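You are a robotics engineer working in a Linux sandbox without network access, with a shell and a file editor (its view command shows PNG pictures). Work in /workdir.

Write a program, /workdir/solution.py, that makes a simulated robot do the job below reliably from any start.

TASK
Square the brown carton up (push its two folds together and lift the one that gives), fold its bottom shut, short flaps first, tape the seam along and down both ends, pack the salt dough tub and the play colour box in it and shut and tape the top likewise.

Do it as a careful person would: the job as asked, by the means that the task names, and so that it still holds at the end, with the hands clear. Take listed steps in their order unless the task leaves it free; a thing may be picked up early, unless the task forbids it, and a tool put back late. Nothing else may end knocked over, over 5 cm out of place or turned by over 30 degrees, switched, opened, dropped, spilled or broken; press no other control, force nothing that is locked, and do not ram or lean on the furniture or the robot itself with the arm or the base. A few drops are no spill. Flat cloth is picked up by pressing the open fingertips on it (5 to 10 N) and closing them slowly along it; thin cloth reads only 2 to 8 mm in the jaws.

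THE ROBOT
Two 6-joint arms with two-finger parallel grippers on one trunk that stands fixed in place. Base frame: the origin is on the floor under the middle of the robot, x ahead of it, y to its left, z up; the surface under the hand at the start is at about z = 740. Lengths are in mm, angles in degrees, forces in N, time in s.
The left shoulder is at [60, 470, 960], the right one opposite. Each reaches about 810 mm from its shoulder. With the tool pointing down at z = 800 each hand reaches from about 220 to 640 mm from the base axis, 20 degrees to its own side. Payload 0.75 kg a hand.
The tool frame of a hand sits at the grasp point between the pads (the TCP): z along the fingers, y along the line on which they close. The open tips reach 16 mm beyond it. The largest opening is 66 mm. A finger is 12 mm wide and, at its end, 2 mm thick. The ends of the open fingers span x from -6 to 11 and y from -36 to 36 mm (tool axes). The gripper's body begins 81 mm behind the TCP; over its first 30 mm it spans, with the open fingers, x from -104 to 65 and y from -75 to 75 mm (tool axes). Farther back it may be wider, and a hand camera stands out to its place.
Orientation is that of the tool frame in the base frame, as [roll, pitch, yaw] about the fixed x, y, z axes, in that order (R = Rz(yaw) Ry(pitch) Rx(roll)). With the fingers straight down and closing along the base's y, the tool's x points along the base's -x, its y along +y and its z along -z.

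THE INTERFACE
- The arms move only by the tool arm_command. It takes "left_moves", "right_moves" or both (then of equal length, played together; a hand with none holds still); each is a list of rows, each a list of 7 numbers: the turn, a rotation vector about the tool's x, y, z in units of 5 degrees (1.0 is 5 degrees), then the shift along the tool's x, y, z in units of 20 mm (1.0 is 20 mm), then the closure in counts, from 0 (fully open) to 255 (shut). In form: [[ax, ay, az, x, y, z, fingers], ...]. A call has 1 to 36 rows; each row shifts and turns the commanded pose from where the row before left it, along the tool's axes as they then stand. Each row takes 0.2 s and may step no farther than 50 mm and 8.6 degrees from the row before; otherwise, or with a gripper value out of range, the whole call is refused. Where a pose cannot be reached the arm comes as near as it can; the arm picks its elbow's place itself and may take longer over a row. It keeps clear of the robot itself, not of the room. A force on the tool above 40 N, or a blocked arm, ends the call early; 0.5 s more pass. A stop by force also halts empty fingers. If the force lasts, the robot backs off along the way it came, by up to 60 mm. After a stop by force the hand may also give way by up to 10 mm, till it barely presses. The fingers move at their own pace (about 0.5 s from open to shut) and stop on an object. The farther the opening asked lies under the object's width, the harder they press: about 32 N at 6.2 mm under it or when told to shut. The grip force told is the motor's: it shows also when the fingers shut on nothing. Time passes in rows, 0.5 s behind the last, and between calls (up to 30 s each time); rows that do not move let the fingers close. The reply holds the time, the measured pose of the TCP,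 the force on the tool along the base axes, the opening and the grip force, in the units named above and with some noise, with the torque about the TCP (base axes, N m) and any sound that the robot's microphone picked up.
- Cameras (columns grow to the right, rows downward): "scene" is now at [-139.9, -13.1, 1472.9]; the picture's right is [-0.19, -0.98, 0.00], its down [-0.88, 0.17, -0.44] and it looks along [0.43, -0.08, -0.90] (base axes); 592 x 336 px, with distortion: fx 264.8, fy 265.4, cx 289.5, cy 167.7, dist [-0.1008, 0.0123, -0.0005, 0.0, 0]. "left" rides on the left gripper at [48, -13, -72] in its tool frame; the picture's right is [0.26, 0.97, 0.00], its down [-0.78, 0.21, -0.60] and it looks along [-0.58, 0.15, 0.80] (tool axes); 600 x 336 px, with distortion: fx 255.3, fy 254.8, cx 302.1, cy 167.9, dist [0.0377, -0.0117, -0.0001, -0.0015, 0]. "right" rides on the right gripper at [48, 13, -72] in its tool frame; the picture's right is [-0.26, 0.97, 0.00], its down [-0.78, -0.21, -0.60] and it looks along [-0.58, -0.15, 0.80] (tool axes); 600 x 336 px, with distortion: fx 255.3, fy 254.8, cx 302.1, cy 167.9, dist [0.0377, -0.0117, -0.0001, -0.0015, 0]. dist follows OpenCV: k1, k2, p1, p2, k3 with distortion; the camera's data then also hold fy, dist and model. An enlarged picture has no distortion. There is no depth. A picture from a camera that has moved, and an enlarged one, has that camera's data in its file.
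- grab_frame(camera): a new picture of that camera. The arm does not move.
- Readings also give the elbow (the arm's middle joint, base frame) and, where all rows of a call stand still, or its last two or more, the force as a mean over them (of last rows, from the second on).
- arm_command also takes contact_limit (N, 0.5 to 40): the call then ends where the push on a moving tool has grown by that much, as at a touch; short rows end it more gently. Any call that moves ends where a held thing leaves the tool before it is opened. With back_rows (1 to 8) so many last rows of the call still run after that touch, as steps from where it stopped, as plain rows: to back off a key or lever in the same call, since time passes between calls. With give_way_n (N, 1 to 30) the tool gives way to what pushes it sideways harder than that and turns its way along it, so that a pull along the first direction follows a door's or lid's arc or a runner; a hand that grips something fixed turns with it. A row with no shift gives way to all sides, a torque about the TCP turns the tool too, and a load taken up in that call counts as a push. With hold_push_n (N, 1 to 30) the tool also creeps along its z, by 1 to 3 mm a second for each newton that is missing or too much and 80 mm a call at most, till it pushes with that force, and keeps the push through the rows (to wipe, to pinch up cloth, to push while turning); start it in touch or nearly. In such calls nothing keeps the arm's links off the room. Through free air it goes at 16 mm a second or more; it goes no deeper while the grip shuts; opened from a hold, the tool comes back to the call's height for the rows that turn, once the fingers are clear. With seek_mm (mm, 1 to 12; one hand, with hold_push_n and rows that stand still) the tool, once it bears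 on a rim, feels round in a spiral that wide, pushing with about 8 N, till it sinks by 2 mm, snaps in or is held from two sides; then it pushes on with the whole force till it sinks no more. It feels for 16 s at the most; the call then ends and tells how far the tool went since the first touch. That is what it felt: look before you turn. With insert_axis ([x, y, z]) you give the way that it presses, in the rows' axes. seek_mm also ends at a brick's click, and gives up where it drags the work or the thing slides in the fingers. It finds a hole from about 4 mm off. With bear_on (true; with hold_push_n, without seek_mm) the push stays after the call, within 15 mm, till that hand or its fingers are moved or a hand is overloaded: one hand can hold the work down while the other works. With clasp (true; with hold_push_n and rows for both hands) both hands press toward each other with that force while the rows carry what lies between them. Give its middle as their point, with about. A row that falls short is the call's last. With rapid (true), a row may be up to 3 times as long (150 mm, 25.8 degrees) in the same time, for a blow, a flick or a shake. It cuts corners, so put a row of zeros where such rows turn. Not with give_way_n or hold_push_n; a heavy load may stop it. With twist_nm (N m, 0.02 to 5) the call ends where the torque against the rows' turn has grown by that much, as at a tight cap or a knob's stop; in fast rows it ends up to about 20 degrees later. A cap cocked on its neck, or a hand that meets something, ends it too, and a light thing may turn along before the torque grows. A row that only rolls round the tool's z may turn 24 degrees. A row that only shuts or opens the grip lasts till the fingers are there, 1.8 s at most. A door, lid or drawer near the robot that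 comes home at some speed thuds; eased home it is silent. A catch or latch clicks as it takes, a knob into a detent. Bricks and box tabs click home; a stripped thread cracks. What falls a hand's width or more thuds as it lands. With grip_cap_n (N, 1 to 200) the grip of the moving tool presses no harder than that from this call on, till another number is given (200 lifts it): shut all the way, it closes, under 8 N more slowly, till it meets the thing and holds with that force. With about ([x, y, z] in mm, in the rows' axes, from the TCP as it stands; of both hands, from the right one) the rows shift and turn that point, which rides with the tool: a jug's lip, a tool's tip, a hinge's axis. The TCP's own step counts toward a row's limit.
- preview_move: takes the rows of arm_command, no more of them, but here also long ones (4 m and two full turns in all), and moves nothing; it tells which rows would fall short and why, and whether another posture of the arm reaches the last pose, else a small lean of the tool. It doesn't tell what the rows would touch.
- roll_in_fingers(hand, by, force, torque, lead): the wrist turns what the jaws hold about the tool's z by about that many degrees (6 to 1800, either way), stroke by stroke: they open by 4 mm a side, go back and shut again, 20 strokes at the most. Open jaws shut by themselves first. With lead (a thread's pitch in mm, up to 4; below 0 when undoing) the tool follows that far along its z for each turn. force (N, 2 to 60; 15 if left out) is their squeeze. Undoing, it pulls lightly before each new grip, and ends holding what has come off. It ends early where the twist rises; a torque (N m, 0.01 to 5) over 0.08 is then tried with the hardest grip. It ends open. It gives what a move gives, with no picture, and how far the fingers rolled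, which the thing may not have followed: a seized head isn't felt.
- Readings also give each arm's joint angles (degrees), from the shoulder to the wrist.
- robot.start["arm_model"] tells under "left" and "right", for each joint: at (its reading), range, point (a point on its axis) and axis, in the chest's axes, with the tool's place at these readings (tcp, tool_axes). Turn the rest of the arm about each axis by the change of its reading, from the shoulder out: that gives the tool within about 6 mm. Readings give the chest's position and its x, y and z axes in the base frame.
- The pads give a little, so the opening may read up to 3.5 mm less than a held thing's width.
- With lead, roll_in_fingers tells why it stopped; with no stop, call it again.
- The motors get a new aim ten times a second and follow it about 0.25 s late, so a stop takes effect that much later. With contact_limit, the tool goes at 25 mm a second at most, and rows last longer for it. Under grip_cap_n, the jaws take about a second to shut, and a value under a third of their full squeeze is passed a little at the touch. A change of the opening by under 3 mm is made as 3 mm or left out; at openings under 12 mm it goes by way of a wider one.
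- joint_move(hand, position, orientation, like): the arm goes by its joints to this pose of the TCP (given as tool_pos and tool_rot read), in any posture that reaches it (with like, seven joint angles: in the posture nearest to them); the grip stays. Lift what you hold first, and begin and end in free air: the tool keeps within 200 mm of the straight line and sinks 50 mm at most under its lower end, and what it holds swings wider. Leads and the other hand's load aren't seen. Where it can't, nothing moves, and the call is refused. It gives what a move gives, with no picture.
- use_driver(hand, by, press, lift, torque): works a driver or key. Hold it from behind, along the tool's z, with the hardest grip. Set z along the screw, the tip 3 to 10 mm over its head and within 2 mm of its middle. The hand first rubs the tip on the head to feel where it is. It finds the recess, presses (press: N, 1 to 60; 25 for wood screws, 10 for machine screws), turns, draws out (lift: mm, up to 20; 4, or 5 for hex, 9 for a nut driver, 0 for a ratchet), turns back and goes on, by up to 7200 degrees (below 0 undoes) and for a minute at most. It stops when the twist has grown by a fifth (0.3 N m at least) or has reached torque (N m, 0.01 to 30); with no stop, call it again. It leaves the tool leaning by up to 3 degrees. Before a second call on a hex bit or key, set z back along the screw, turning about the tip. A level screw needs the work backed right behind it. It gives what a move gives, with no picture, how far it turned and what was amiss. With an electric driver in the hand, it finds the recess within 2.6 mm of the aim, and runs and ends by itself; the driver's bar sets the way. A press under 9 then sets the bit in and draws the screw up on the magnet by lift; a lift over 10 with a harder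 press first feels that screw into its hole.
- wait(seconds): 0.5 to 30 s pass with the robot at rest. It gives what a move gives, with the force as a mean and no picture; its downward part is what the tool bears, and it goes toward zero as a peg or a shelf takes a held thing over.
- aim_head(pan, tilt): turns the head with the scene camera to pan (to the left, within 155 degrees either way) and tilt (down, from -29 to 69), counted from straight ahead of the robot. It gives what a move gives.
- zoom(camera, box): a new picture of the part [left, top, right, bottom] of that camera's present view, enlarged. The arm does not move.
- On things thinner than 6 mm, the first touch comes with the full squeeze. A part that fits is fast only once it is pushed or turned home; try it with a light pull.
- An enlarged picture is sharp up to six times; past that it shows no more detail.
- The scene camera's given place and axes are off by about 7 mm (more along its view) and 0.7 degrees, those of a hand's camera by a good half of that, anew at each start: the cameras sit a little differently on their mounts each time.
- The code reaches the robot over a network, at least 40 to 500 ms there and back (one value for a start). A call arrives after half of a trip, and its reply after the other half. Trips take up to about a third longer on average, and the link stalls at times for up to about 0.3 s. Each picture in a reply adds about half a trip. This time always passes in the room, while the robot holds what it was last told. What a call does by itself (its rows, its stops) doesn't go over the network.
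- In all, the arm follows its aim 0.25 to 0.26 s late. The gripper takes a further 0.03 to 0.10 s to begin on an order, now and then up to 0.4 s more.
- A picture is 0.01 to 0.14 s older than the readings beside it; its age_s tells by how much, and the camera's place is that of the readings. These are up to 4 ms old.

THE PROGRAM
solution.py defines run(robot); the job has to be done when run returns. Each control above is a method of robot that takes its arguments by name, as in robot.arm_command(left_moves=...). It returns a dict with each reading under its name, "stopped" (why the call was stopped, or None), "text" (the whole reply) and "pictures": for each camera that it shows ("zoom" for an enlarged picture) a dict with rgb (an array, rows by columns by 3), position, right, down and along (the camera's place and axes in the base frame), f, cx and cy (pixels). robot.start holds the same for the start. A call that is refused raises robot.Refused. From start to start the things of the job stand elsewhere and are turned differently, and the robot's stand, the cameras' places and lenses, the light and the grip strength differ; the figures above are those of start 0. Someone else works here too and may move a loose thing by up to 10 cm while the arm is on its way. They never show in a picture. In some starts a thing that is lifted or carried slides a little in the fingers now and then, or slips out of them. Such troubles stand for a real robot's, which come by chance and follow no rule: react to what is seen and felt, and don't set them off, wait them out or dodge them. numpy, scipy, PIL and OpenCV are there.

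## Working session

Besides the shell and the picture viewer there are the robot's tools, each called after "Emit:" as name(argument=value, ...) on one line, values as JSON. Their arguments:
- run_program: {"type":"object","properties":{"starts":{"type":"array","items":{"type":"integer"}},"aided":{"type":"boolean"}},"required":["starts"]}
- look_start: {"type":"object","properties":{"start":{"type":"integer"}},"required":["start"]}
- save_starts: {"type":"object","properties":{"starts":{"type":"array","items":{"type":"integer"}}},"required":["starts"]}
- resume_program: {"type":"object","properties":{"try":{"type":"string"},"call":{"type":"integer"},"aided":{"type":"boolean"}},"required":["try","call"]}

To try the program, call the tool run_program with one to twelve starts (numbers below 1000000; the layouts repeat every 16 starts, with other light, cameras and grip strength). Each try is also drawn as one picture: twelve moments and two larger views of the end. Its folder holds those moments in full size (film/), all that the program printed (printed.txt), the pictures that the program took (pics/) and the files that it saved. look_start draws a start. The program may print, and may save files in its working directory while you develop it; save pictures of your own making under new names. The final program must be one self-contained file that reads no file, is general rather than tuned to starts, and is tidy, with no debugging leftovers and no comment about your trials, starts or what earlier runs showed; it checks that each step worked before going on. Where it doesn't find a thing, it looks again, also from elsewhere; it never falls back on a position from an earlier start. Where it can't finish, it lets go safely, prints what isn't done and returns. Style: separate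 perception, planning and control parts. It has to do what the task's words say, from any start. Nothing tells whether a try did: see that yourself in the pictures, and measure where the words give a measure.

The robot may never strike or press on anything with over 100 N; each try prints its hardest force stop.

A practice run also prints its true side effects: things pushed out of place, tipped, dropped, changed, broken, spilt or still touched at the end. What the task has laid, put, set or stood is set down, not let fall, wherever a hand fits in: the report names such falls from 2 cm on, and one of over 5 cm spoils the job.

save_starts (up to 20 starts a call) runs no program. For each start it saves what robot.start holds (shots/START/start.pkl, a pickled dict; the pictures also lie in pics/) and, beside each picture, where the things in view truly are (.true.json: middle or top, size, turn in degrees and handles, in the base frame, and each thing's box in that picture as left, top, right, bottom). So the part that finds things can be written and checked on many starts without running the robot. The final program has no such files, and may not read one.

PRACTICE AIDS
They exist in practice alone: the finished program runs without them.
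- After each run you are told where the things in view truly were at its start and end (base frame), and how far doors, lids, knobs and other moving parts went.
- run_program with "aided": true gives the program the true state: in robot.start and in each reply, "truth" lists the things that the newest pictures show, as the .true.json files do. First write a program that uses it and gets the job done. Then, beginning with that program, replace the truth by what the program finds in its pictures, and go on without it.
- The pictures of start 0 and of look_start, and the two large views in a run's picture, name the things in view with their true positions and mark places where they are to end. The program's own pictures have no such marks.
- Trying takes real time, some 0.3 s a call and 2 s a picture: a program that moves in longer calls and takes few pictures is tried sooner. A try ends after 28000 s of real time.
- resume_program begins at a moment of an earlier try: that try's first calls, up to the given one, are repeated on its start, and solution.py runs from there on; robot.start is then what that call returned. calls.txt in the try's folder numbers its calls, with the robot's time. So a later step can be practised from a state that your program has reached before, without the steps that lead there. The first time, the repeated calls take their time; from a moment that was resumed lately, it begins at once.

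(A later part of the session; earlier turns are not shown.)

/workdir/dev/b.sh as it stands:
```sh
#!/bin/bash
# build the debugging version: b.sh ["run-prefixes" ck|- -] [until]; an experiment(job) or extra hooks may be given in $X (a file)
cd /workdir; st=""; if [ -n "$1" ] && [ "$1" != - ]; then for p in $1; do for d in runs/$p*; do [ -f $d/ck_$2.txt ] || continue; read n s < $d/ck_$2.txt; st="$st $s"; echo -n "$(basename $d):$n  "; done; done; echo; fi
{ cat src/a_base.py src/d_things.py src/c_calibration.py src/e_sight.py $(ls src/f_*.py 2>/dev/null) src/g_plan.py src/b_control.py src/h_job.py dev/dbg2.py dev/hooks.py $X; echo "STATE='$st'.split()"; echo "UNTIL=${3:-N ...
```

```bash
cd /workdir && sed -n 620,1096p solution.py
```

```text
    tub = best_rest(score, TUB_RESTS, TUB.anchor, lambda z: purple.blobs(z, 100))
    if tub is None:
        return None, False
    lid, wall = parts(tub)
    return tub, purple.share(*lid)[0] > 0.4 and white.share(*wall)[0] > 0.6


def lid_place(view, table, carton):
    """The shut carton's place, made exact across its length by its seam, or the tape on that, and its long edges."""
    seen = np.dstack([tints(view, table), Evidence(view, table, ['card', 'roll']).weights])
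    along, edge = np.arange(-94, 95, 3.0), HALF_SIZE[1]

    def score(place):
        def line(across):
            points = np.stack(np.broadcast_arrays(along, across, LID - 1), -1) @ place.R.T + place.p
            return cv2.remap(seen, view.project(points)[None].astype(np.float32), None, cv2.INTER_LINEAR)[0]
        beside = np.minimum(line(-3), line(3))
        steps = [(2 * (beside - line(0))[:, 2], beside), ((line(edge - 3) - line(edge + 2))[:, 2], line(edge - 3)),
                 ((line(3 - edge) - line(-2 - edge))[:, 3] / 5, line(3 - edge))]
        steps += [((line(21.5 * side) - line(26.5 * side))[:, :2] @ (0.5, -1), line(26.5 * side)) for side in (-1, 1)]
        return sum(np.clip(step, 0, 0.4) @ (card[:, 3] > 0) for step, card in steps)
    changes = product(np.arange(-12, 12.1, 1), np.arange(-7, 7.1, 0.5))
    return max((carton * upright(0, across, yaw, 0) for across, yaw in changes), key=score)


class TableMap:
    """Where things other than the job's own stand on the table, where its near edge is and where the leaflets begin."""

    CELL, CORNER, SHAPE = 4.0, vec(100, -760), (175, 350)

    def __init__(self, views, table, own_solids):
        grid = np.moveaxis(np.indices(self.SHAPE), 0, -1) * self.CELL + self.CORNER
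        taken = np.ones(self.SHAPE, np.uint8)
        for view in views:
            seen = tints(view, table)
            own = np.zeros(seen.shape[:2], np.uint8)
            for solid in own_solids:
                cv2.fillConvexPoly(own, cv2.convexHull(view.project(solid).round().astype(np.int32)), 1)
            bare = (np.hypot(seen[..., 0], seen[..., 1]) < 0.075) & (seen[..., 2] > -0.85)
            bare |= cv2.dilate(own, np.ones((13, 13), np.uint8)) > 0
            pixels = view.project(np.dstack([grid, np.full(self.SHAPE, TABLE)])).round().astype(int)
            shown = (pixels >= 0).all(-1) & (pixels < view.size).all(-1)
            taken[shown] = ~bare[pixels[shown, 1], pixels[shown, 0]]
        taken = cv2.morphologyEx(taken, cv2.MORPH_OPEN, np.ones((3, 3), np.uint8))
        x, y = grid[:, 0, 0], grid[0, :, 1]
        self.edge = float(np.percentile(x[np.argmin(taken[:, abs(y) < 300], axis=0)], 70))
        taken[x < self.edge + 16] = 0
        boards = cv2.morphologyEx(cv2.morphologyEx(taken, cv2.MORPH_CLOSE, np.ones((5, 5), np.uint8)), cv2.MORPH_OPEN,
                                  np.ones((20, 40), np.uint8)) * (x[:, None] > 440)
        self.taken, self.back_line = taken, np.where(boards.any(0), x[np.argmax(boards, axis=0)], x[-1])

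    def cells(self, points):
        index = np.round((np.asarray(points)[..., :2] - self.CORNER) / self.CELL).astype(int)
        return np.clip(index, 0, np.array(self.SHAPE) - 1)

    def clutter(self, view):
        """A mask of the pixels in which the head sees the leaflets and the things that are not the job's."""
        points = view.at_height(np.indices(view.size.astype(int)).T, TABLE)
        rows, columns = self.cells(points).T
        return ((self.taken[rows, columns] > 0) | (points[:, 0] > self.back_line[columns])).reshape(view.rgb.shape[:2])

    def back(self, low, high):
        """The nearest x at which a leaflet begins between two values of y."""
        first, last = self.cells([(0, low), (0, high)])[:, 1]
        return float(self.back_line[first:last + 1].min())


# ======================================================================== perception: looking

def tape_contrast(view, table, carton, places):
    """The least difference in tint between the carton's middle and its two sides, at places (along, height)."""
    seen = cv2.blur(tints(view, table), (7, 7))[..., :2]

    def tint_at(*point):
        column, row = np.clip(view.project(carton(*point)), 0, view.size - 1).astype(int)
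        return seen[row, column]
    return min(np.linalg.norm(tint_at(along, 0, height) - tint_at(along, across, height))
               for along, height in places for across in (-48, 48))


class Eyes:
    """Takes pictures and finds the job's things in them."""

    def __init__(self, rig):
        self.rig, self.calibration, self.tints = rig, Calibration(), {}
        self.overview = self.backdrop = None

    def shot(self, camera, box=None):
        """The camera's name, its picture as the robot tells it, and the told joint angles of its arm."""
        if box is None:
            picture = self.rig.call('grab_frame', camera=camera)['pictures'][camera]
        else:
            picture = self.rig.call('zoom', camera=camera, box=[int(v) for v in box])['pictures']['zoom']
        arm = self.rig.arms.get(camera)
        return camera, View(picture), arm and arm.measured_joints() - arm.zero

    def corrected(self, shot):
        camera, view, q = shot
        view = copy(view)
        view.pose = self.calibration.camera(camera, view.pose, q)
        return view

    def calibrate(self, shots):
        """Learn the joints' zeros, the cameras' places and the colour of the light. False if too little was seen."""
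        sightings = self.calibration.fit(shots)
        for camera in ('scene', *HANDS):
            chosen = [i for i, shot in enumerate(shots) if shot[0] == camera]
            if sightings[chosen].sum() < 100:
                return False
            self.tints[camera] = table_tint([self.corrected(shots[i]) for i in chosen])
        self.overview = self.view('scene')
        return True

    def view(self, camera):
        return self.corrected(self.shot(camera))

    def zoom(self, solids, margin=12):
        """An enlarged view from the head that takes in these solids."""
        pixels, size = self.overview.project(np.vstack(solids)), self.overview.size
        scale = np.clip(((np.ptp(pixels, axis=0) + 2 * margin) / size).max(), 1 / 6, 1)
        low = np.clip((pixels.min(0) + pixels.max(0) - size * scale) / 2, 0, size * (1 - scale))
        return self.corrected(self.shot('scene', [*low, *(low + size * scale)]))

    def find(self, thing, camera='scene', near=None):
        """Where a thing stands on the table; None if this camera does not show it."""
        table = self.tints[camera]
        if camera != 'scene':
            place, shows = locate(thing, self.view(camera), table, near)
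            return place if shows else None
        for zone in [None] * (near is not None) + sorted(ZONES, key=lambda name: name != thing.zone):
            place = locate(thing, self.zoom([ZONES[zone]], 0), table)[0] if zone else near
            if place is not None:
                place, shows = locate(thing, self.zoom(placed(place, thing.body)), table, place)
                if shows:
                    return place
        return None

    def fit(self, shape, starts, steps, colours=('card',), neutral=()):
        """The values of a shape that fit the head's view the best; None if the shape does not show."""
        view = self.zoom([solid for start in starts for solid in shape(*start)], 22)
        evidence = Evidence(view, self.tints['scene'], colours, neutral)
        evidence.discount(self.backdrop)
        values = best_fit(lambda values: evidence.score(shape(*values)), starts, steps, rounds=3)
        shown, against = evidence.share(shape(*values))
        return values if shown > 0.45 and against < 0.12 else None

    def tube(self, near):
        """The place of the lying carton and the angle that its walls are raised by."""
        shape = lambda x, y, yaw, angle: placed(upright(x, y, yaw), lying_tube(np.clip(angle, 0, 135)))
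        starts = [(near.p[0], near.p[1] + dy, heading(near), angle)
                  for dy in range(-60, 61, 20) for angle in range(2, 120, 11)]
        values = self.fit(shape, starts, (12, 12, 6, 10))
        return (None, None) if values is None else (upright(*values[:3]), np.clip(values[3], 0, 135))

    def carton(self, near, upper, lower):
        """The place of the standing carton's middle, with its upper and lower flaps at these angles."""
        place = lambda x, y, yaw: upright(x, y, yaw, TABLE + (LID if lower == SHUT_END else RIM))
        shape = lambda x, y, yaw, skew: placed(place(x, y, yaw), carton_parts(upper, lower, np.clip(skew, -14, 14)))
        starts = [(near.p[0] + dx, near.p[1] + dy, heading(near) + yaw, 0)
                  for dx, dy, yaw in product((-25, 0, 25), (-25, 0, 25), range(-90, 90, 15))]
        values = self.fit(shape, starts, (12, 12, 6, 4), ('card', 'roll'), ('yellow', 'purple'))
        return None if values is None else place(*values[:2], 112 + wrap(values[2] - 112, 180))

    def shut_carton(self, near, lower):
        """The place of the standing carton whose upper end is shut; the place given, if that does not show."""
        carton = self.carton(near, SHUT_END, lower) or near
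        view = self.zoom(placed(carton, [block(HALF_SIZE * (-1, -1, 1), HALF_SIZE)]), 16)
        return lid_place(view, self.tints['scene'], carton)

    def seam_taped(self, carton):
        """Whether tape shows all along the seam on top."""
        view = self.zoom(placed(carton, [block(HALF_SIZE * (-1, -1, 0), HALF_SIZE)]))
        return tape_contrast(view, self.tints['scene'], carton, [(along, LID) for along in range(-80, 81, 20)]) > 0.15

    def end_taped(self, carton, hand):
        """Whether tape shows down the end that this hand is looking at."""
        places = [(SIDE[hand] * HALF_SIZE[0], height) for height in (16, 26, 36)]
        return tape_contrast(self.view(hand), self.tints[hand], carton, places) > 0.055

    def inside(self, thing, carton):
        """Whether the tub or the box shows within the open carton."""
        mouth = placed(carton, [block((-LENGTH / 2, -WIDTH / 2, RIM), (LENGTH / 2, WIDTH / 2, RIM))])
        return Evidence(self.zoom(mouth), self.tints['scene'], thing.colours).share(mouth)[0] > 0.012

    def gun_hold(self, tool, guess):
        """The pose of the tool in the frame of the gun that hangs from it."""
        view = self.zoom(placed(tool * guess.inverse(), GUN_RED + GUN_TAPE), 22)
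        return held_gun(view, self.tints['scene'], tool, guess)

    def fallen(self, fit, zone, solids):
        """The pose that a fit gives a thing of these solids, whichever way up it rests; None if it does not show."""
        pose = fit(self.zoom([zone], 0), self.tints['scene'])[0]
        if pose is None:
            return None
        pose, shows = fit(self.zoom(placed(pose, solids), 30), self.tints['scene'])
        return pose if shows else None

    def fallen_gun(self):
        return self.fallen(fallen_gun, UNDER_GUN, GUN_RED + GUN_TAPE)

    def lying_tub(self, table_map):
        """If the tub is seen lying on its side, the place under its middle, with x toward its bottom; else None."""
        tub = self.fallen(lambda view, table: fallen_tub(view, table, table_map), ZONES['left'], TUB.body)
        return None if tub is None or tub.R[2, 2] > 0.5 else upright(*tub(0, 0, TUB_HEIGHT / 2)[:2], heading(tub) + 90)

    def note_backdrop(self, table_map):
        """Remember where the leaflets behind the work are printed in the carton's colour."""
        self.backdrop = Evidence(self.zoom([BEHIND], 0), self.tints['scene'], ['card'])
        self.backdrop.overrule([block((0, -900, TABLE), (table_map.back(-250, 0) + 4, 900, TABLE))], -1)

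    def table_map(self, places):
        own = [solid for thing, place in places.items() for solid in placed(place, thing.body)]
        views = [self.view('scene')] + [self.zoom([ZONES[zone]], 0) for zone in ('middle', 'left')]
        return TableMap(views, self.tints['scene'], own)


# ======================================================================== planning

PLATFORM_EDGE, PLATFORM_TOP = 176.0, 833.0
LEAFLET_SLOPE, CLUTTER_TOP = 0.51, TABLE + 78
HOVER, OVER_RIM = 85 * Z, (LID + RIM + 15) * Z
REST = {'left': at((330, 340, 990), DOWN), 'right': at((330, -400, 990), DOWN)}
# Joint angles of the right arm: out of the head's sight, and showing the table to the hand's camera from many sides.
ASIDE = vec(-25, -25, 110, 0, 90, -25)
VIEWPOINTS = np.array([[58, 36, 53, -15, 72, 104], [82, 14, 98, -47, 54, 130], [82, 27, 110, -108, 77, -96],
                       [80, 2, 123, -72, 74, -7], [53, 31, 50, -18, 98, 13], [21, -12, 127, 55, 46, -30],
                       [25, 7, 133, 115, 46, -23], [33, 7, 125, 98, 25, -59]], float)


def posture(hand, q):
    """The tool's pose at joint angles given for the right arm, mirrored for the left."""
    return forward(hand, q * MIRROR[hand])[0]


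def stance(yaw, tilt):
    """Fingers down, closing across the direction yaw, their tips ahead of the wrist along it by tilt."""
    return about_z(yaw) @ about_y(-tilt) @ DOWN


def first_good(options, ease, enough):
    """The first of the options whose ease is enough, else the easiest; and its ease."""
    scored = []
    for option in options:
        scored.append((option, ease(option)))
        if scored[-1][1] >= enough:
            break
    return max(scored, key=lambda entry: entry[1])


def bend_ease(hand, pose):
    """How safely the wrist is bent at a pose; where it is all but straight, it has to whirl round."""
    q = inverse(hand, pose)
    return -99.0 if q is None else 3 * (q[4] * cosd(q[3] / 2) - 9)


def hand_corners(opening):
    """The corners of the gripper's rail, of its two cameras and of the fingers' bulges, in the tool frame."""
    half = opening / 2 + 23
    return np.vstack([block((-28, -76, -100), (25, 76, -69)), block((-110, -25, -132), (-62, 25, -97)),
                      block((38, -25, -90), (62, 25, -68)), block((-18, -half, -29), (18, half, -20))])


def footprint(solids):
    """Points all round the footprint of some solids, and within it."""
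    hull = cv2.convexHull(np.vstack(solids)[:, :2].astype(np.float32))[:, 0].astype(float)
    rim = np.vstack([np.linspace(a, b, int(np.linalg.norm(b - a) / 12) + 1, endpoint=False)
                     for a, b in zip(hull, np.roll(hull, 1, axis=0))])
    return np.vstack([rim, 0.4 * rim[::2] + 0.6 * rim.mean(0)])


class Room:
    """The free space over the table, with some of the job's things, and perhaps the open carton, standing on it."""

    def __init__(self, table_map, places, carton=None):
        self.map, self.edge, self.carton = table_map, table_map.edge, carton
        solids = [solid for thing, place in places.items() for solid in placed(place, thing.body)]
        taken = table_map.taken.copy()
        for solid in solids + ([] if carton is None else placed(carton, [block(-HALF_SIZE, HALF_SIZE)])):
            cv2.fillConvexPoly(taken, cv2.convexHull(table_map.cells(solid)[:, ::-1].astype(np.int32)), 1)
        self.distance = table_map.CELL * (cv2.distanceTransform(1 - taken, cv2.DIST_L2, 5)
                                          - cv2.distanceTransform(taken, cv2.DIST_L2, 5))

    def gap(self, points):
        """How far points on the table lie from what stands there."""
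        cells = self.map.cells(points)
        return self.distance[cells[..., 0], cells[..., 1]]

    def clearance(self, points):
        """How near the nearest of these points in the air comes to the table, the platform, a leaflet or a thing."""
        x, _, z = points.T
        leaflet = self.map.back_line[self.map.cells(points)[:, 1]] + LEAFLET_SLOPE * (z - TABLE) - x
        gaps = [z - TABLE, np.maximum(x - PLATFORM_EDGE, z - PLATFORM_TOP), leaflet,
                np.maximum(self.gap(points), z - CLUTTER_TOP)]
        if self.carton is not None:
            beside = (abs((points - self.carton.p) @ self.carton.R) - HALF_SIZE)[:, :2].max(1)
            gaps.append(np.maximum(beside, z - TABLE - LID - RIM) - 8)
        return np.min(gaps)

    def ease(self, hand, poses, opening=66):
        """How comfortably a hand takes these poses; below zero it cannot."""
        margins = [25.0]
        for pose in poses:
            margins += [1.5 * (joint_margin(hand, pose) - 6), self.clearance(placed(pose, [hand_corners(opening)])[0])]
        return min(margins)


class Bite:
    """Where the fingertips take the tub or the box: how far ahead of its middle, how high, and at which tilt."""

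    def __init__(self, ahead, height, tilt):
        self.ahead, self.height, self.tilt = ahead, height, tilt

    def grip(self, place, yaw):
        return at(place.p + about_z(yaw) @ vec(self.ahead, 0, self.height), stance(yaw, self.tilt))

    def viewpoint(self, place, yaw):
        """The pose from which the hand's camera sees the thing before the grip."""
        pose = Bite(self.ahead, self.height, min(self.tilt, 35)).grip(place, yaw)
        return pose + HOVER + 30 * pose.R[:, 0]


PARKING = {TUB: [Bite(0, 42, tilt) for tilt in (0, 20, -20, 35, 50)],
           BOX: [Bite(ahead, max(27, 0.56 * tilt), tilt)
                 for ahead in (0, -28, 28) for tilt in (0, 20, -20, 35, 50, 65)]}
PACKING = {TUB: Bite(0, 44, 20), BOX: Bite(20, 34, 22)}


def best_grip(room, hand, thing, place, bites):
    """The ease, the bite and the yaw of the best grip of this hand on the tub or the box."""
    def merit(grip):
        ease, bite, yaw = grip
        pose = bite.grip(place, yaw)
        twist = abs(inverse(hand, pose)[5]) if ease > -20 else 180
        return ease - 0.2 * abs(bite.tilt) - 0.2 * abs(bite.ahead) - 0.03 * twist + min(0, bend_ease(hand, pose))
    yaws = range(0, 360, 20) if thing is TUB else heading(place) + vec(0, 180)
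    return max(((room.ease(hand, [bite.grip(place, yaw) + lift for lift in (0 * Z, HOVER)]), bite, yaw)
                for bite in bites for yaw in yaws), key=merit)


def righting(room, place):
    """The ease of turning the lying tub nearly upright, the hand for it, and that hand's poses before and after."""
    def plan(hand, tilt, side):
        grip = Bite(0, 16, side * tilt).grip(place, heading(place) + 90 * (1 - side))
        bite = Bite(0, 36, side * (tilt - 70))
        ease, _, yaw = best_grip(room, hand, TUB, place, [bite])
        ease = min(ease, room.ease(hand, [grip, grip + HOVER]), bend_ease(hand, grip))
        return ease, hand, grip, bite.grip(place, yaw)
    plans = (plan(*choice) for choice in product(HANDS, (15, 30, 45), (1, -1)))
    return first_good(plans, lambda plan: plan[0], 12)[0]


def stowing(carton, thing):
    """The left hand's pose that sets the tub or the box on the carton's floor; it leans the tub clear of the flaps."""
    along, across, yaw, lean = (58, -20, 18, 16) if thing is TUB else (-10, -12, 0, 0)
    place, bite = carton * upright(along, across, yaw, 2 * BOARD - LID), PACKING[thing]
    return bite.grip(place, heading(place) - 90).turned(place.R @ Y * -lean, place(-TUB_RADIUS, 0, 0))


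def packing_ease(room, thing, place):
    """How comfortably the left hand takes the tub or the box from a place and stows it in the room's open carton."""
    pose = stowing(room.carton, thing)
    reach = min(joint_margin('left', pose + lift) for lift in (0 * Z, OVER_RIM))
    return min(best_grip(room, 'left', thing, place, [PACKING[thing]])[0], 1.5 * (reach - 3))


class Stations:
    """Where the carton is squared up, where it is folded and taped, and where it is packed."""

    def __init__(self, room, gun):
        beside_gun = np.vstack(placed(gun, GUN.body))[:, 1].max() + 310
        y = np.clip(beside_gun, -80, 15)
        self.squaring = upright(min(400, room.map.back(y - 240, y + 100) - 135), y)
        self.taping = upright(min(max(350, room.edge + 88), room.map.back(-250, 0) - 172), -115, 135)
        self.packing = upright(min(self.taping.p[0] - 5, room.map.back(-70, 130) - 168), 30, 90)

    def spare(self, points):
        """How far points on the table lie from where the carton and the hands will work."""
        x, y = np.moveaxis(points[..., :2] - self.squaring.p[:2], -1, 0)
        squaring = [y - 185, np.maximum(y - 255, abs(x) - 30), np.maximum(y - 215, np.maximum(-x, x - 110))]
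        return np.minimum.reduce([*squaring, points[..., 1] - self.packing.p[1] - 120])


def parking_margin(room, stations, thing, place):
    outline = footprint(placed(place, thing.body))
    return min(room.gap(outline).min() - 8, stations.spare(outline).min(), outline[:, 0].min() - room.edge - 4)


def spots(room, stations, thing, place, midway=False):
    """Places to set a thing down, the best first: out of the way, or midway within both hands' reach."""
    grid = np.stack(np.meshgrid(np.arange(240, 560, 10.0), np.arange(-60, 370, 10.0)), -1).reshape(-1, 2)
    ranked = []
    for yaw in ([0] if thing is TUB else [0, 45, 90, 135]):
        outline = grid[:, None] + footprint(placed(upright(0, 0, yaw), thing.body))
        margin = np.minimum(room.gap(outline).min(1) - 8, outline[..., 0].min(1) - room.edge - 4)
        if midway:
            merit = np.minimum(margin, 15) - 0.15 * np.hypot(grid[:, 0] - 300, 2 * grid[:, 1])
        else:
            merit = (np.minimum(np.minimum(margin, stations.spare(outline).min(1)), 20)
                     - 0.02 * np.linalg.norm(grid - place.p[:2], axis=1) - 0.04 * abs(grid[:, 0] - 350))
        ranked += [(merit[i], *grid[i], yaw) for i in np.flatnonzero(margin > 0)]
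    return [upright(*entry[1:]) for entry in sorted(ranked, reverse=True)[:60]]


def carrying_height(room, thing, start, end):
    """Just off the table where the way is free, else over all that stands on it."""
    way = np.linspace(start.p, end.p, 30)
    reach = np.linalg.norm(footprint(thing.body), axis=1).max()
    return 18.0 if room.gap(way).min() > reach + 12 else CLUTTER_TOP - TABLE + 10


def sliding_route(room, start, goal):
    """Poses of the flat carton on its way to a goal, each nudged clear of what stands near."""
    centre = FLAT_CARTON.anchor * (1, 1, 0)
    turning = wrap(heading(goal) - heading(start))
    count = int(max(np.linalg.norm(goal(centre) - start(centre)) / 25, abs(turning) / 6)) + 2
    nudges = np.array([(dx, dy, 0) for dx, dy in product(range(-60, 61, 6), repeat=2)], float)
    route, last = [], np.zeros(3)
    for share in np.arange(1, count + 1) / count:
        pose = at(start(centre) + (goal(centre) - start(centre)) * share, start.R @ about_z(turning * share), centre)
        gaps = room.gap(footprint(placed(pose, FLAT_CARTON.body)) + nudges[:, None, :2]).min(1)
        detours = np.linalg.norm(nudges, axis=1) + np.linalg.norm(nudges - last, axis=1)
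        last = nudges[np.argmax(np.minimum(gaps, 14) - 0.1 * detours)]
        route.append(pose + last)
    return route + [goal]


def sliding_grips(room, route):
    """Poses on the flat carton, in its frame, that serve along a whole route: for both hands, or the right one."""
    def best(hand, y, yaws):
        def ease(grip):
            return room.ease(hand, [pose * grip + lift for pose in route[::2] + route[-1:] for lift in (0 * Z, 50 * Z)])
        grip = max((at((0, y, 9), stance(yaw, tilt)) for yaw in yaws for tilt in (0, 15, 28, 40)),
                   key=lambda grip: ease(grip) - 20 * grip.R[2, 2])
        return grip if ease(grip) > 0 else None
    both = {'left': best('left', 50, range(-105, -10, 15)), 'right': best('right', -190, range(15, 110, 15))}
    if all(both.values()):
        return both
    alone = best('right', -70, range(-20, 100, 15))
    if alone is None:
        raise Failed('the flat carton lies out of reach')
    return {'right': alone}


# The stages of pushing the folds together: the angle that the right fold is lifted to, and the force.
SQUEEZE = ((8, 6), (14, 6), (14, 10), (14, 14), (14, 18), (14, 22), (20, 19), (30, 13), (45, 8.5), (60, 7), (75, 6),
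           (87, 5.5))


def raised(angle):
    """How the top of the lying carton has moved, in its frame, when the side walls stand at angle."""
    return WIDTH * vec(0, -cosd(angle), sind(angle))


def fold_prop(place, y, z, angle):
    """The shut left hand at the lying carton's left fold, leaning away from walls that stand at angle."""
    return at(place(0, y, z), place.R @ turn((-np.interp(angle, (30, 75), (36, 45)), 0, 0)) @ DOWN)


def fold_lifter(place, angle, height, out, rise):
    """The open right hand with its outer fingertip at the right fold, which it meets at height while that lies flat."""
    below = BOARD + raised(FLAT)[2] - height + np.interp(angle, (15, 45, 75), (0, 3, 5))
    point = vec(0, -LENGTH / 2 - 1 - 2.5 * sind(angle) - out, BOARD - below + rise) + raised(angle)
    return at(place(point), place.R @ turn((12, 0, 0)) @ stance(0, np.interp(angle, (30, 80), (0, 20))), OUTER)


def top_presser(place, angle, rise):
    """The open right hand with its inner fingertip on top of the lying carton."""
    yaw, lean, pitch = (np.interp(angle, (87, 100, 125), values) for values in ((0, 0, 30), (3, -6, -6), (20, 25, 35)))
    R = place.R @ about_z(yaw) @ turn((lean, 0, 0)) @ stance(0, pitch)
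    return at(place(vec(-6, -38, 2 * BOARD + rise) + raised(angle)), R, INNER)


def flap_pinch():
    """The right hand's pose on the long flap at -y of the standing carton, in the carton's frame."""
    return at((-15, -WIDTH / 2 - BOARD / 2, HEIGHT / 2 + 39), about_y(-25) @ DOWN)
```

```bash
cd /workdir && cat dev/hooks.py | head -120; X="dev/x_full.py" dev/b.sh - - 3; grep -n "UNTIL" dev/dbg2.py
```

```text
_fit=Eyes.fit
def _fit2(self,shape,starts,steps,*a,**k):
    z=self.zoom; got=[]
    self.zoom=lambda *aa:(got.append(z(*aa)),got[-1])[1]
    try: r=_fit(self,shape,starts,steps,*a,**k)
    finally: del self.zoom
    name=_sys._getframe(1).f_code.co_name
    _pk.dump(_pack((got[0],self.tints,self.backdrop,dict(TRUTH),r),set()),open(f"{D['calls']:04d}_{name}.pkl",'wb'))
    keep(name,draw(got[0],[] if r is None else shape(*r))); log(f"   {D['calls']} fit {name}",r,truebox()); carton()
    return r
Eyes.fit=_fit2
def truebox():
    if 'brown carton' not in TRUTH: return ''
    t=TRUTH['brown carton']
    if t['tilt']<45: return 'true',vec(*t['centre'][:2],wrap(t['yaw']+90,180))
    B=true_box(); return 'true',vec(*B.p,heading(B))
def true_box():
    T=lambda n:np.array(TRUTH['brown carton '+n]['centre'] if n else TRUTH['brown carton']['centre'])
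    yaw=TRUTH['brown carton']['yaw']; a=vec(cosd(yaw),sind(yaw),0); a*=np.sign(a[1])
    b=np.cross(Z,a); f=T('')
    ins=np.array([t['centre'] for n,t in TRUTH.items() if n.endswith(' wall')]).mean(0); side=np.sign((ins-f)@b)
    return Pose(f+side*b*71.75,np.column_stack([a,b,Z]))
TRACE=set(); FRAME=[None]
_play=Rig.play
def _play2(self,moments,**k):
    r=_play(self,moments,**k); w=_where()
    if w and w.split(':')[0] in TRACE:
        F=FRAME[0] or Pose(); s=f"{D['calls']} :{w.split(':')[1]}"
        for a in moments[0]: s+=f" {a.hand[0].upper()}{F.inverse()(a.point()).round().astype(int)} e{(F.R.T@(a.point()-a.aim(TIP))).round().astype(int)} F{(F.R.T@a.force).round().astype(int)}"
        if 'truth' in self.reply: s+=' '+brief()
        log(' '.join(s.split()).replace('[ ','['))
    return r
Rig.play=_play2
def brief():
    b=truebox(); return (str(b[1].round().astype(int)) if b else '')+' '+' '.join(''.join(w[0] for w in n.split()[2:])+'=%.0f'%t['now'] for n,t in sorted(TRUTH.items()) if 'now' in t and 'carton' in n and abs(t['now'])>2.5 and 'back wall' not in n and 'right wall' not in n)+(' tilt%d'%TRUTH['brown carton']['tilt'] if TRUTH['brown carton']['tilt'] not in(0,90) else '')
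def true_gun(arm):
    g=TRUTH['red tape gun']; c=np.array(g['centre']); h=np.array(g['handles'][0])
    best=None
    for s in (1,-1):
        y=arm.pose.R[:,1]*s; x=unit(c-h); x=unit(x-y*(x@y)); R0=np.column_stack([x,y,np.cross(x,y)])
        def res(w):
            R=turn(w)@R0
            return np.r_[R@vec(-93,-18,0)-(h-c),np.degrees(np.arccos(np.clip(R[2,2],-1,1)))-g['tilt'],(R[:,1]-y)*3]
        r=least_squares(res,np.zeros(3)+.01)
        if best is None or r.cost<best[0]: best=(r.cost,turn(r.x)@R0)
    return Pose(c,best[1])
def holdstr(H):
    z=H.R[:,2]; return f"tip{H(TIP).round()} beta {np.degrees(np.arctan2(z[0],-z[2])):.0f} play {np.degrees(np.arcsin(H.R[0,1])):.0f} twist {np.degrees(np.arcsin(H.R[2,1])):.0f}"
def gunlog(tag=''):
    arm=D['job'].right; G=true_gun(arm); log('   G',tag,holdstr(G.inverse()*arm.pose),'op',arm.opening,'q',arm.q.round()); return G
def dump(name,v):
    _pk.dump(_pack((v,D['job'].eyes.tints,D['job'].right.pose,dict(TRUTH),None),set()),open(f"{D['calls']:04d}_{name}.pkl",'wb'))
def _hg(r,view,table,tool,hold):
    keep('held',draw(view,placed(tool*(r or hold).inverse(),GUN_RED+GUN_ROLL+GUN_TAPE))); log('   held',r and holdstr(r))
    if 'red tape gun' in TRUTH: gunlog('true')
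wrap_fn('held_gun',_hg)
ROLLPICS=[None]
_roll=Job.roll
def _roll2(self,a,z,l,fa=0,fd=0,**k):
    r=_roll(self,a,z,l,fa,fd,**k); R=self.right; F=self.felt(R); heard='heard' in self.rig.reply['text'] and self.rig.reply['text'].split('heard')[1][2:6]
    if ROLLPICS[0] is not None:
        s=f"{D['calls']} aim{vec(a,z,l,fa,fd).round()} est{F.inverse()((R.pose*self.hold.inverse())(ROLLER)).round()} F{(F.R.T@R.force).round()[::2]} M{-F.R[:,1]@self.rig.readings['right_wrist_torque']:.2f}/{F.R[:,1]@R.load.wrench(R.pose.R,R.push)[1]:.2f} dq{(R.measured_joints()-R.q_aim)[3:].round().astype(int)} {heard or ''}"
        lvl=ROLLPICS[0](a,z,l)
        if lvl:
            if lvl>1: v=self.eyes.zoom([block(F(min(max(a,-70),70),0,50)-60,F(min(max(a,-70),70),0,50)+60)],0); keep('r',v.rgb[:,:,::-1])
            if not any(t['name']=='red tape gun' for t in self.rig.reply.get('truth',[])): v=self.eyes.view('scene')
            if 'red tape gun' in TRUTH:
                G=true_gun(R); B=true_box(); s+=f" | true{B.inverse()(G(ROLLER)).round()} lean {np.degrees(np.arcsin(-G.R[:,0]@B.R[:,0])):.0f} side {np.degrees(np.arcsin(-G.R[:,0]@B.R[:,1])):.0f} box{(F.inverse()*B).p.round()} {heading(B):.0f} b{holdstr(G.inverse()*R.pose).split('beta')[1][1:4]}"
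        log(' '.join(s.split()).replace('[ ','[').replace('.]',']').replace('. ',' '))
    return r
Job.roll=_roll2
94:            for i,(name,step) in list(enumerate(job.steps()))[index:UNTIL]:
```

Emit:
run_program(starts=[1021], aided=true)

```text
start 1021: the program ran to its end; ended at 161 s after 108 calls; force stops 0; side effects: none; picture: runs/170_start1021/film.png
truly, at the start (base frame, mm): salt dough tub middle [321.0, 33.0, 771.0], turned 117.0 degrees; brown carton inside top [434.0, -142.0, 813.0], turned -115.0 degrees; play colour box middle [523.0, 30.0, 765.0], turned 80.0 degrees; brown carton back bottom flap middle [337.0, -252.0, 751.0], turned to 0.0 degrees (shut 90.0, open 0.0); brown carton back wall middle [413.0, -287.0, 751.0], turned to 178.0 degrees (shut 90.0, open 0.0); brown carton front bottom flap middle [396.0, -125.0, 742.0], turned to 0.0 degrees (shut 90.0, open 0.0); brown carton left bottom flap middle [412.0, -99.0, 748.0], turned to 0.0 degrees (shut 90.0, open 0.0); brown carton left wall middle [485.0, -133.0, 748.0], turned to 2.0 degrees (shut 90.0, open 0.0); brown carton back top flap middle [489.0, -322.0, 751.0], turned to 0.0 degrees (shut 90.0, open 0.0); brown carton front top flap middle [548.0, -195.0, 742.0], turned to 0.0 degrees (shut 90.0, open 0.0); brown carton left top flap middle [557.0, -166.0, 748.0], turned to 0.0 degrees (shut 90.0, open 0.0); red tape gun middle [448.0, -500.0, 769.0], turned 3.0 degrees; noodle die middle [328.0, 300.0, 747.0], turned 90.0 degrees; carton leaflet middle [757.0, -316.0, 873.0], turned -95.0 degrees; pin cap middle [423.0, 300.0, 749.0], turned 90.0 degrees
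truly, at the end (base frame, mm): brown carton middle [472.0, -160.0, 742.0], turned -115.0 degrees; salt dough tub middle [354.0, 235.0, 771.0], turned 116.0 degrees; brown carton inside top [434.0, -142.0, 813.0], turned -115.0 degrees; play colour box middle [452.0, 226.0, 765.0], turned 135.0 degrees; noodle die middle [328.0, 300.0, 747.0], turned 90.0 degrees; star die middle [338.0, 390.0, 747.0], turned 90.0 degrees; lever knob middle [433.0, 390.0, 757.0], turned 90.0 degrees; pin cap middle [423.0, 300.0, 749.0], turned 90.0 degrees; brown carton right wall middle [400.0, -314.0, 744.0], turned to 2.0 degrees (shut 90.0, open 0.0); brown carton back wall middle [413.0, -287.0, 751.0], turned to 178.0 degrees (shut 90.0, open 0.0); red tape gun middle [448.0, -500.0, 769.0], turned 3.0 degrees; brown carton back bottom flap middle [337.0, -252.0, 751.0], turned to 0.0 degrees (shut 90.0, open 0.0); brown carton right top flap middle [473.0, -348.0, 744.0], turned to -0.0 degrees (shut 90.0, open 0.0); press piston middle [528.0, 295.0, 777.0], turned 90.0 degrees; brown carton back top flap middle [489.0, -322.0, 751.0], turned to 0.0 degrees (shut 90.0, open 0.0); press barrel middle [538.0, 385.0, 775.0], turned 90.0 degrees
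truly, parts that move: brown carton back bottom flap turns from 90 (shut) to 0 (open) degrees: 0 at the start, 0 to 0 on the way, 0 at the end; brown carton back wall turns from 90 (shut) to 0 (open) degrees: 178 at the start, 178 to 178 on the way, 178 at the end; brown carton front bottom flap turns from 90 (shut) to 0 (open) degrees: 0 at the start, 0 to 0 on the way, 0 at the end; brown carton left bottom flap turns from 90 (shut) to 0 (open) degrees: 0 at the start, 0 to 0 on the way, 0 at the end; brown carton left wall turns from 90 (shut) to 0 (open) degrees: 2 at the start, 2 to 2 on the way, 2 at the end; brown carton back top flap turns from 90 (shut) to 0 (open) degrees: 0 at the start, 0 to 0 on the way, 0 at the end; brown carton front top flap turns from 90 (shut) to 0 (open) degrees: 0 at the start, 0 to 0 on the way, 0 at the end; brown carton left top flap turns from 90 (shut) to 0 (open) degrees: 0 at the start, 0 to 0 on the way, 0 at the end
```

```bash
cd /workdir && cp bak/solution_169.py solution.py; cut -c1-200 runs/170_start1021/log.txt | tail -30; ls runs/170_start1021 | head -50 | tr '\n' ' '; cat dev/dbg2.py; cat runs/169_start1021/pics/092_left.json
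```

```text
== ck 1 call 43 t=73
   45 see carton S [ 466.5 -161.2  -24.1]  err [-5.5 -1.2  0.9]
   47 see gun S [ 443.1 -500.3    1.8]  err [-4.9 -0.3 -1.2]
   49 see tub S [319.4  32.9   0. ]  err [-1.6 -0.1  0. ]
   51 see box S [520.3  27.5  80. ]  err [-2.7 -2.5  0. ]
stations [400. -80.] [ 350. -115.] [345.  30.] edge 232.0
== ck 2 call 58 t=85
   59 see tub S [319.1  32.5   0. ]  err [-1.9 -0.5  0. ]
   60 see tub S [319.1  32.5   0. ]  err [-1.9 -0.5  0. ]
   62 see tub H [318.1  32.4   0. ]  err [-2.9 -0.6  0. ]
   77 see tub S [353. 235.   0.]  err [-1. -0.  0.]
   78 see tub S [353. 235.   0.]  err [-1. -0.  0.]
   79 see box S [520.   27.6  79.8]  err [-3.  -2.4 -0.2]
   81 see box H [529.   81.1  79.3]  err [ 6.  51.1 -0.7]
   83 see box H [526.9  28.6  88.6] NO err [ 3.9 -1.4  8.6]
   84 see box S [519.7  27.7  79.6]  err [-3.3 -2.3 -0.4]
   86 see box H [529.6  84.6  80.5]  err [ 6.6 54.6  0.5]
   88 see box H [523.6  29.6  83.1] NO err [ 0.6 -0.4  3.1]
   89 see box S [519.8  27.8  79.7]  err [-3.2 -2.2 -0.3]
   REACH left seize:1693 4
   107 see box S [450.5 225.7 134.3]  err [-1.5 -0.3 -0.7]
== ck 3 call 108 t=160
DONE 160.4
0045_carton.png 0047_gun.png 0049_tub.png 0051_box.png 0059_tub.png 0060_tub.png 0062_tub.png 0077_tub.png 0078_tub.png 0079_box.png 0081_box.png 0083_box.png 0084_box.png 0086_box.png 0088_box.png 0089_box.png 0107_box.png calls.txt ck_1.txt ck_2.txt ck_3.txt film film.png log.txt pics printed.txt rec.pkl solution.py 

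# ---- debugging layer (development only)
import pickle as _pk, base64 as _b64, zlib as _zl, time as _time, traceback as _tb, sys as _sys
np.set_printoptions(precision=1,suppress=True,linewidth=200)
LOG=open('log.txt','w'); REC=open('rec.pkl','wb'); TRUTH={}; D=dict(calls=0,clock=0,n=0,job=None)
def log(*a): print(*a,file=LOG,flush=True)
_call=Rig.call
def _logged(self,name,**kw):
    D['calls']+=1
    r=_call(self,name,**kw); D['clock']=r.get('clock',D['clock'])
    for t in r.get('truth') or []: TRUTH[t['name']]=t
    _pk.dump(dict(n=D['calls'],name=name,where=_where(),stack=_stack(),t=D['clock'],stopped=r.get('stopped'),heard=r['text'].partition('heard:')[2].partition('\n')[0][:30],
        arms={h:dict(p=a.pose.p,R=a.pose.R,ap=a.aim.p,aR=a.aim.R,F=a.force,push=a.push,op=a.opening,q=a.q,qa=a.q_aim,qm=a.measured_joints(),qc=inverse(h,a.command,a.q_aim),zero=a.zero,T=np.array(self.readings[h+'_wrist_torque'])) for h,a in self.arms.items()},
        truth={t['name']:{k:t[k] for k in('centre','yaw','tilt','now','handles') if k in t} for t in r.get('truth') or [] if any(w in t['name'] for w in('brown carton','gun','tub','colour box'))},
        carton=D['job'] and D['job'].carton and (D['job'].carton.p,D['job'].carton.R),hold=D['job'] and D['job'].hold and (D['job'].hold.p,D['job'].hold.R)),REC); REC.flush()
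    tch=r.get('stopped') and "row's line" in r['stopped'] and any(_sys._getframe(k).f_code.co_name=='touch' for k in range(2,7))
    notes=[l[:130] for l in r['text'].split('\n') if l and not l.startswith(('left_','right_','clock','chest','head','right joints','left joints','stops so far')) and name not in('zoom','grab_frame') and not tch]
    if notes: log('   !',D['calls'],_where(),*notes)
    return r
Rig.call=_logged
def _where():
    f=_sys._getframe(1)
    while f and not(isinstance(f.f_locals.get('self'),Job) and not f.f_code.co_name.startswith(('_','<'))): f=f.f_back
    return f and f'{f.f_code.co_name}:{f.f_lineno}'
def _stack():
    f=_sys._getframe(1); s=[]
    while f:
        if isinstance(f.f_locals.get('self'),Job) and not f.f_code.co_name.startswith(('_','<','g')) or f.f_code.co_name.startswith('grip_gun'): s.append(f'{f.f_code.co_name}:{f.f_lineno}')
        f=f.f_back
    return s
def show(arm,tag='',F=None,t=TIP):
    F=F or Pose()
    log(f"{D['calls']} {tag} {arm.hand[0]}",F.inverse()(arm.point(t)),'err',F.R.T@(arm.point(t)-arm.aim(t)),'F',F.R.T@arm.force,'op',arm.opening)
def carton(tag=''):
    c=TRUTH.get('brown carton')
    log('   T',tag,c and (c['centre'],c['yaw'],c['tilt']),' '.join(''.join(w[0] for w in n.split()[2:])+'=%.0f'%t['now'] for n,t in sorted(TRUTH.items()) if 'now' in t and 'carton' in n and abs(t['now'])>.6 and 'back wall' not in n and 'right wall' not in n))
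def draw(v,solids,img=None,col=(0,255,0)):
    img=v.rgb[:,:,::-1].copy() if img is None else img
    for s in solids: cv2.polylines(img,[cv2.convexHull((np.clip(v.project(s),-3e3,3e3)*16).round().astype(np.int32))],True,col,1,cv2.LINE_AA,4)
    return img
def keep(name,img):
    cv2.imwrite(f"{D['calls']:04d}_{name}.png",img)
def peek(name,P,r=170):
    """a debugging picture round a point"""
    v=D['job'].eyes.zoom([block(np.array(P)-r*.7,np.array(P)+r*.7)],0); keep(name,v.rgb[:,:,::-1]); carton(name); return v
def wrap_fn(name,after):
    f=globals()[name]
    def g(*a,**k):
        r=f(*a,**k); after(r,*a,**k); return r
    globals()[name]=g
def _located(r,thing,view,table,near=None):
    if r[0] is None: return log('   locate',thing.name,'none')
    if near is None and view.pose.p[2]>1400: return
    t=TRUTH.get('red tape gun' if thing is GUN else thing.name); e=''
    if t: e=vec(*(r[0].p[:2]-t['centre'][:2]),wrap(heading(r[0])-t['yaw']-90*(thing is FLAT_CARTON),thing.symmetry or 1e-3))
    log(f"   {D['calls']} see {thing.name.split()[-1]} {'S' if view.pose.p[2]>1400 else 'H'}",vec(*r[0].p[:2],heading(r[0])),'' if r[1] else 'NO','err',e)
    keep(thing.name.split()[-1],draw(view,placed(r[0],thing.marks)))
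wrap_fn('locate',_located)
def _pack(o,memo):
    if isinstance(o,Thing): return ('@thing',[k for k,v in globals().items() if v is o][0])
    if type(o).__name__ in globals() and type(o) is globals()[type(o).__name__] and hasattr(o,'__dict__') and type(o).__module__==Job.__module__:
        if id(o) in memo: return ('@ref',id(o))
        memo.add(id(o)); return ('@obj',type(o).__name__,id(o),{k:_pack(v,memo) for k,v in o.__dict__.items() if k not in('robot','reply','readings')})
    if isinstance(o,dict): return ('@dict',[(_pack(k,memo),_pack(v,memo)) for k,v in o.items()])
    if isinstance(o,(list,tuple)): return ('@seq',isinstance(o,list),[_pack(v,memo) for v in o])
    return ('@raw',o)
def _unpack(p,memo):
    if p[0]=='@thing': return globals()[p[1]]
    if p[0]=='@ref': return memo[p[1]]
    if p[0]=='@obj':
        o=memo[p[2]]=object.__new__(globals()[p[1]])
        for k,v in p[3].items(): setattr(o,k,_unpack(v,memo))
        return o
    if p[0]=='@dict': return {_unpack(k,memo):_unpack(v,memo) for k,v in p[1]}
    if p[0]=='@seq': r=[_unpack(v,memo) for v in p[2]]; return r if p[1] else tuple(r)
    return p[1]
def checkpoint(name,index):
    D['job'].rig.call('wait',seconds=.5); D['job'].stamp=D['clock']
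    open(f'ck_{name}.txt','w').write(f"{D['calls']} "+_b64.b64encode(_zl.compress(_pk.dumps((_pack(D['job'],set()),index,D['calls'],TRUTH)))).decode())
    log(f"== ck {name} call {D['calls']} t={D['clock']:.0f}")
def run(robot):
    index=0
    if STATE:
        S=[_pk.loads(_zl.decompress(_b64.b64decode(s))) for s in STATE]
        p,index,D['calls'],T=min(S,key=lambda s:abs(s[0][3].get('stamp',(0,0))[1]-robot.start.get('clock',0))); TRUTH.update(T)
        job=_unpack(p,{}); job.rig.robot=robot; job.rig.reply=job.rig.readings=robot.start
    else: job=Job(robot)
    D['job']=job
    for t in robot.start.get('truth') or []: TRUTH[t['name']]=t
    try:
        if 'experiment' in globals(): experiment(job)
        else:
            for i,(name,step) in list(enumerate(job.steps()))[index:UNTIL]:
                step(); checkpoint(str(i+1),i+1)
        log('DONE',D['clock'])
    except Exception as e:
        log('CRASH',repr(e)[:300],[(f.name,f.lineno) for f in _tb.extract_tb(e.__traceback__) if f.filename.endswith('solution.py')][1:])
        try: keep('crash',job.eyes.view('scene').rgb[:,:,::-1]); carton('crash')
        except Exception: pass
{"position": [532.7, 145.4, 879.3], "right": [0.9901, 0.0195, -0.1391], "down": [0.1386, -0.2994, 0.944], "along": [-0.0231, -0.9539, -0.2992], "f": 255.3, "cx": 302.1, "cy": 167.9, "fy": 254.8, "dist": [0.0377, -0.0117, -0.0001, -0.0015, 0], "model": "radial", "age_s": 0.026}
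```

```bash
cd /workdir && python3 -c "
import cv2,numpy as np
d='runs/170_start1021/'
cv2.imwrite('view/a.png',np.hstack([cv2.imread(d+f) for f in ('0081_box.png','0083_box.png')]))"; grep -h "see box H" runs/1[3-6]*/log.txt | awk '{$1=$1};1' | python3 -c "
import sys,re,numpy as np
E=[];N=0
for l in sys.stdin:
    m=re.search(r'err \[(.*)\]',l)
    if m: E.append([*map(float,m.group(1).split()),'NO' in l])
E=np.array(E); ok=E[:,3]==0; d=np.hypot(E[:,0],E[:,1]); print(len(E),(~ok).sum(),np.percentile(d[ok],[50,90,95,99,100]).round(1),np.percentile(abs(E[ok,2]),[50,90,95,99,100]).round(1)); print(E[ok&(d>7)]); print(E[~ok])"; grep -h "see box S" runs/1[3-6]*/log.txt | awk '{$1=$1};1' | python3 -c "
import sys,re,numpy as np
E=[];N=0
for l in sys.stdin:
    m=re.search(r'err \[(.*)\]',l)
    if m: E.append([*map(float,m.group(1).split()),'NO' in l])
E=np.array(E); ok=E[:,3]==0; d=np.hypot(E[:,0],E[:,1]); print(len(E),(~ok).sum(),np.percentile(d[ok],[50,90,95,99,100]).round(1),np.percentile(abs(E[ok,2]),[50,90,95,99,100]).round(1))"
```

```text
216 9 [ 5.5 11.  16.9 20.4 37.4] [ 0.8  2.2  3.   3.9 22.2]
[[ -0.1  -8.3  -1.6   0. ]
 [ -6.7   2.9   0.4   0. ]
 [ -2.2  37.3  -1.1   0. ]
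 [ -7.   -3.8  -0.5   0. ]
 [ -9.2  -0.5  -1.1   0. ]
 [-10.9  -2.9   0.1   0. ]
 [  2.1   8.7   1.6   0. ]
 [-18.7   5.4   4.    0. ]
 [-14.8   9.7   3.8   0. ]
 [  5.   -6.3  -0.9   0. ]
 [  5.2  -7.1   0.4   0. ]
 [ 10.2   2.2   1.8   0. ]
 [ -9.1  -4.1   0.3   0. ]
 [ -8.8   1.1  -0.7   0. ]
 [-10.6   1.    0.7   0. ]
 [ -7.4   1.9  -0.3   0. ]
 [ -8.    3.9   1.4   0. ]
 [-19.8   5.1   2.3   0. ]
 [-15.3   7.3   1.7   0. ]
 [ -9.2  -0.4  -0.2   0. ]
 [ -8.3  -4.9   0.3   0. ]
 [ -7.3  -0.2  -0.6   0. ]
 [-18.3   5.1   3.7   0. ]
 [-14.1  11.    2.    0. ]
 [  5.6  -6.8  -0.9   0. ]
 [  6.3  -6.3   0.1   0. ]
 [ -7.8  -4.4   0.1   0. ]
 [-12.1  -0.7   0.5   0. ]
 [  4.5  -6.   -0.9   0. ]
 [ -9.3  -4.2   1.4   0. ]
 [ -9.5  -0.2  -1.4   0. ]
 [-12.2  -1.2   1.1   0. ]
 [  6.8  -2.7   0.8   0. ]
 [-18.7   4.7   1.9   0. ]
 [-14.1   9.    1.6   0. ]
 [ -8.7  -2.5   0.8   0. ]
 [ -7.2   0.7  -1.2   0. ]
 [ -8.1   1.6   0.1   0. ]
 [-10.8   0.3   0.4   0. ]
 [  0.6  25.4  -0.3   0. ]
 [ -7.4  -0.4  -3.3   0. ]
 [  2.9   8.7   0.9   0. ]
 [  9.8  -0.4   2.1   0. ]
 [ -7.2  -1.9  -1.2   0. ]
 [ -7.1   0.1   0.3   0. ]
 [ -8.3  -1.8   1.2   0. ]
 [ -4.7 -13.1  22.2   0. ]
 [-18.6   5.2   2.4   0. ]
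 [-14.5   1.4   2.9   0. ]
 [  5.   -6.4   0.1   0. ]
 [  5.3  -5.7   0.6   0. ]
 [ -8.9  -2.9   2.9   0. ]
 [-10.9  -4.2  -2.2   0. ]
 [-10.6   7.5  -1.2   0. ]
 [-12.2  -2.4   0.4   0. ]
 [ -7.2   1.1  -0.8   0. ]
 [ -6.3  -3.7  -1.1   0. ]
 [ -8.1  -1.2  -1.    0. ]
 [  3.3   7.5   0.8   0. ]
 [-17.4   3.3   1.5   0. ]
 [-12.3  -1.3   3.8   0. ]
 [  4.8  -5.8  -1.4   0. ]
 [  5.3  -5.4  -1.    0. ]]
[[ 2.0000e-01  5.4000e+00  5.1000e+00  1.0000e+00]
 [ 2.4630e+02 -2.1593e+03 -8.0500e+01  1.0000e+00]
 [-2.6300e+01  2.2100e+01  3.4700e+01  1.0000e+00]
 [-4.0000e-01  1.3000e+01  2.9000e+00  1.0000e+00]
 [-4.0000e-01 -1.7000e+00  4.3000e+00  1.0000e+00]
 [ 9.0000e-01 -7.0000e-01 -3.1000e+00  1.0000e+00]
 [-1.5600e+01  2.1000e+01  3.2000e+01  1.0000e+00]
 [-3.4000e+00 -2.3000e+00 -2.4000e+00  1.0000e+00]
 [-8.9000e+00 -1.5000e+01  7.4000e+00  1.0000e+00]]
437 31 [ 5.7 10.4 14.2 15.6 16.2] [0.8 2.9 3.3 4.8 9. ]
```

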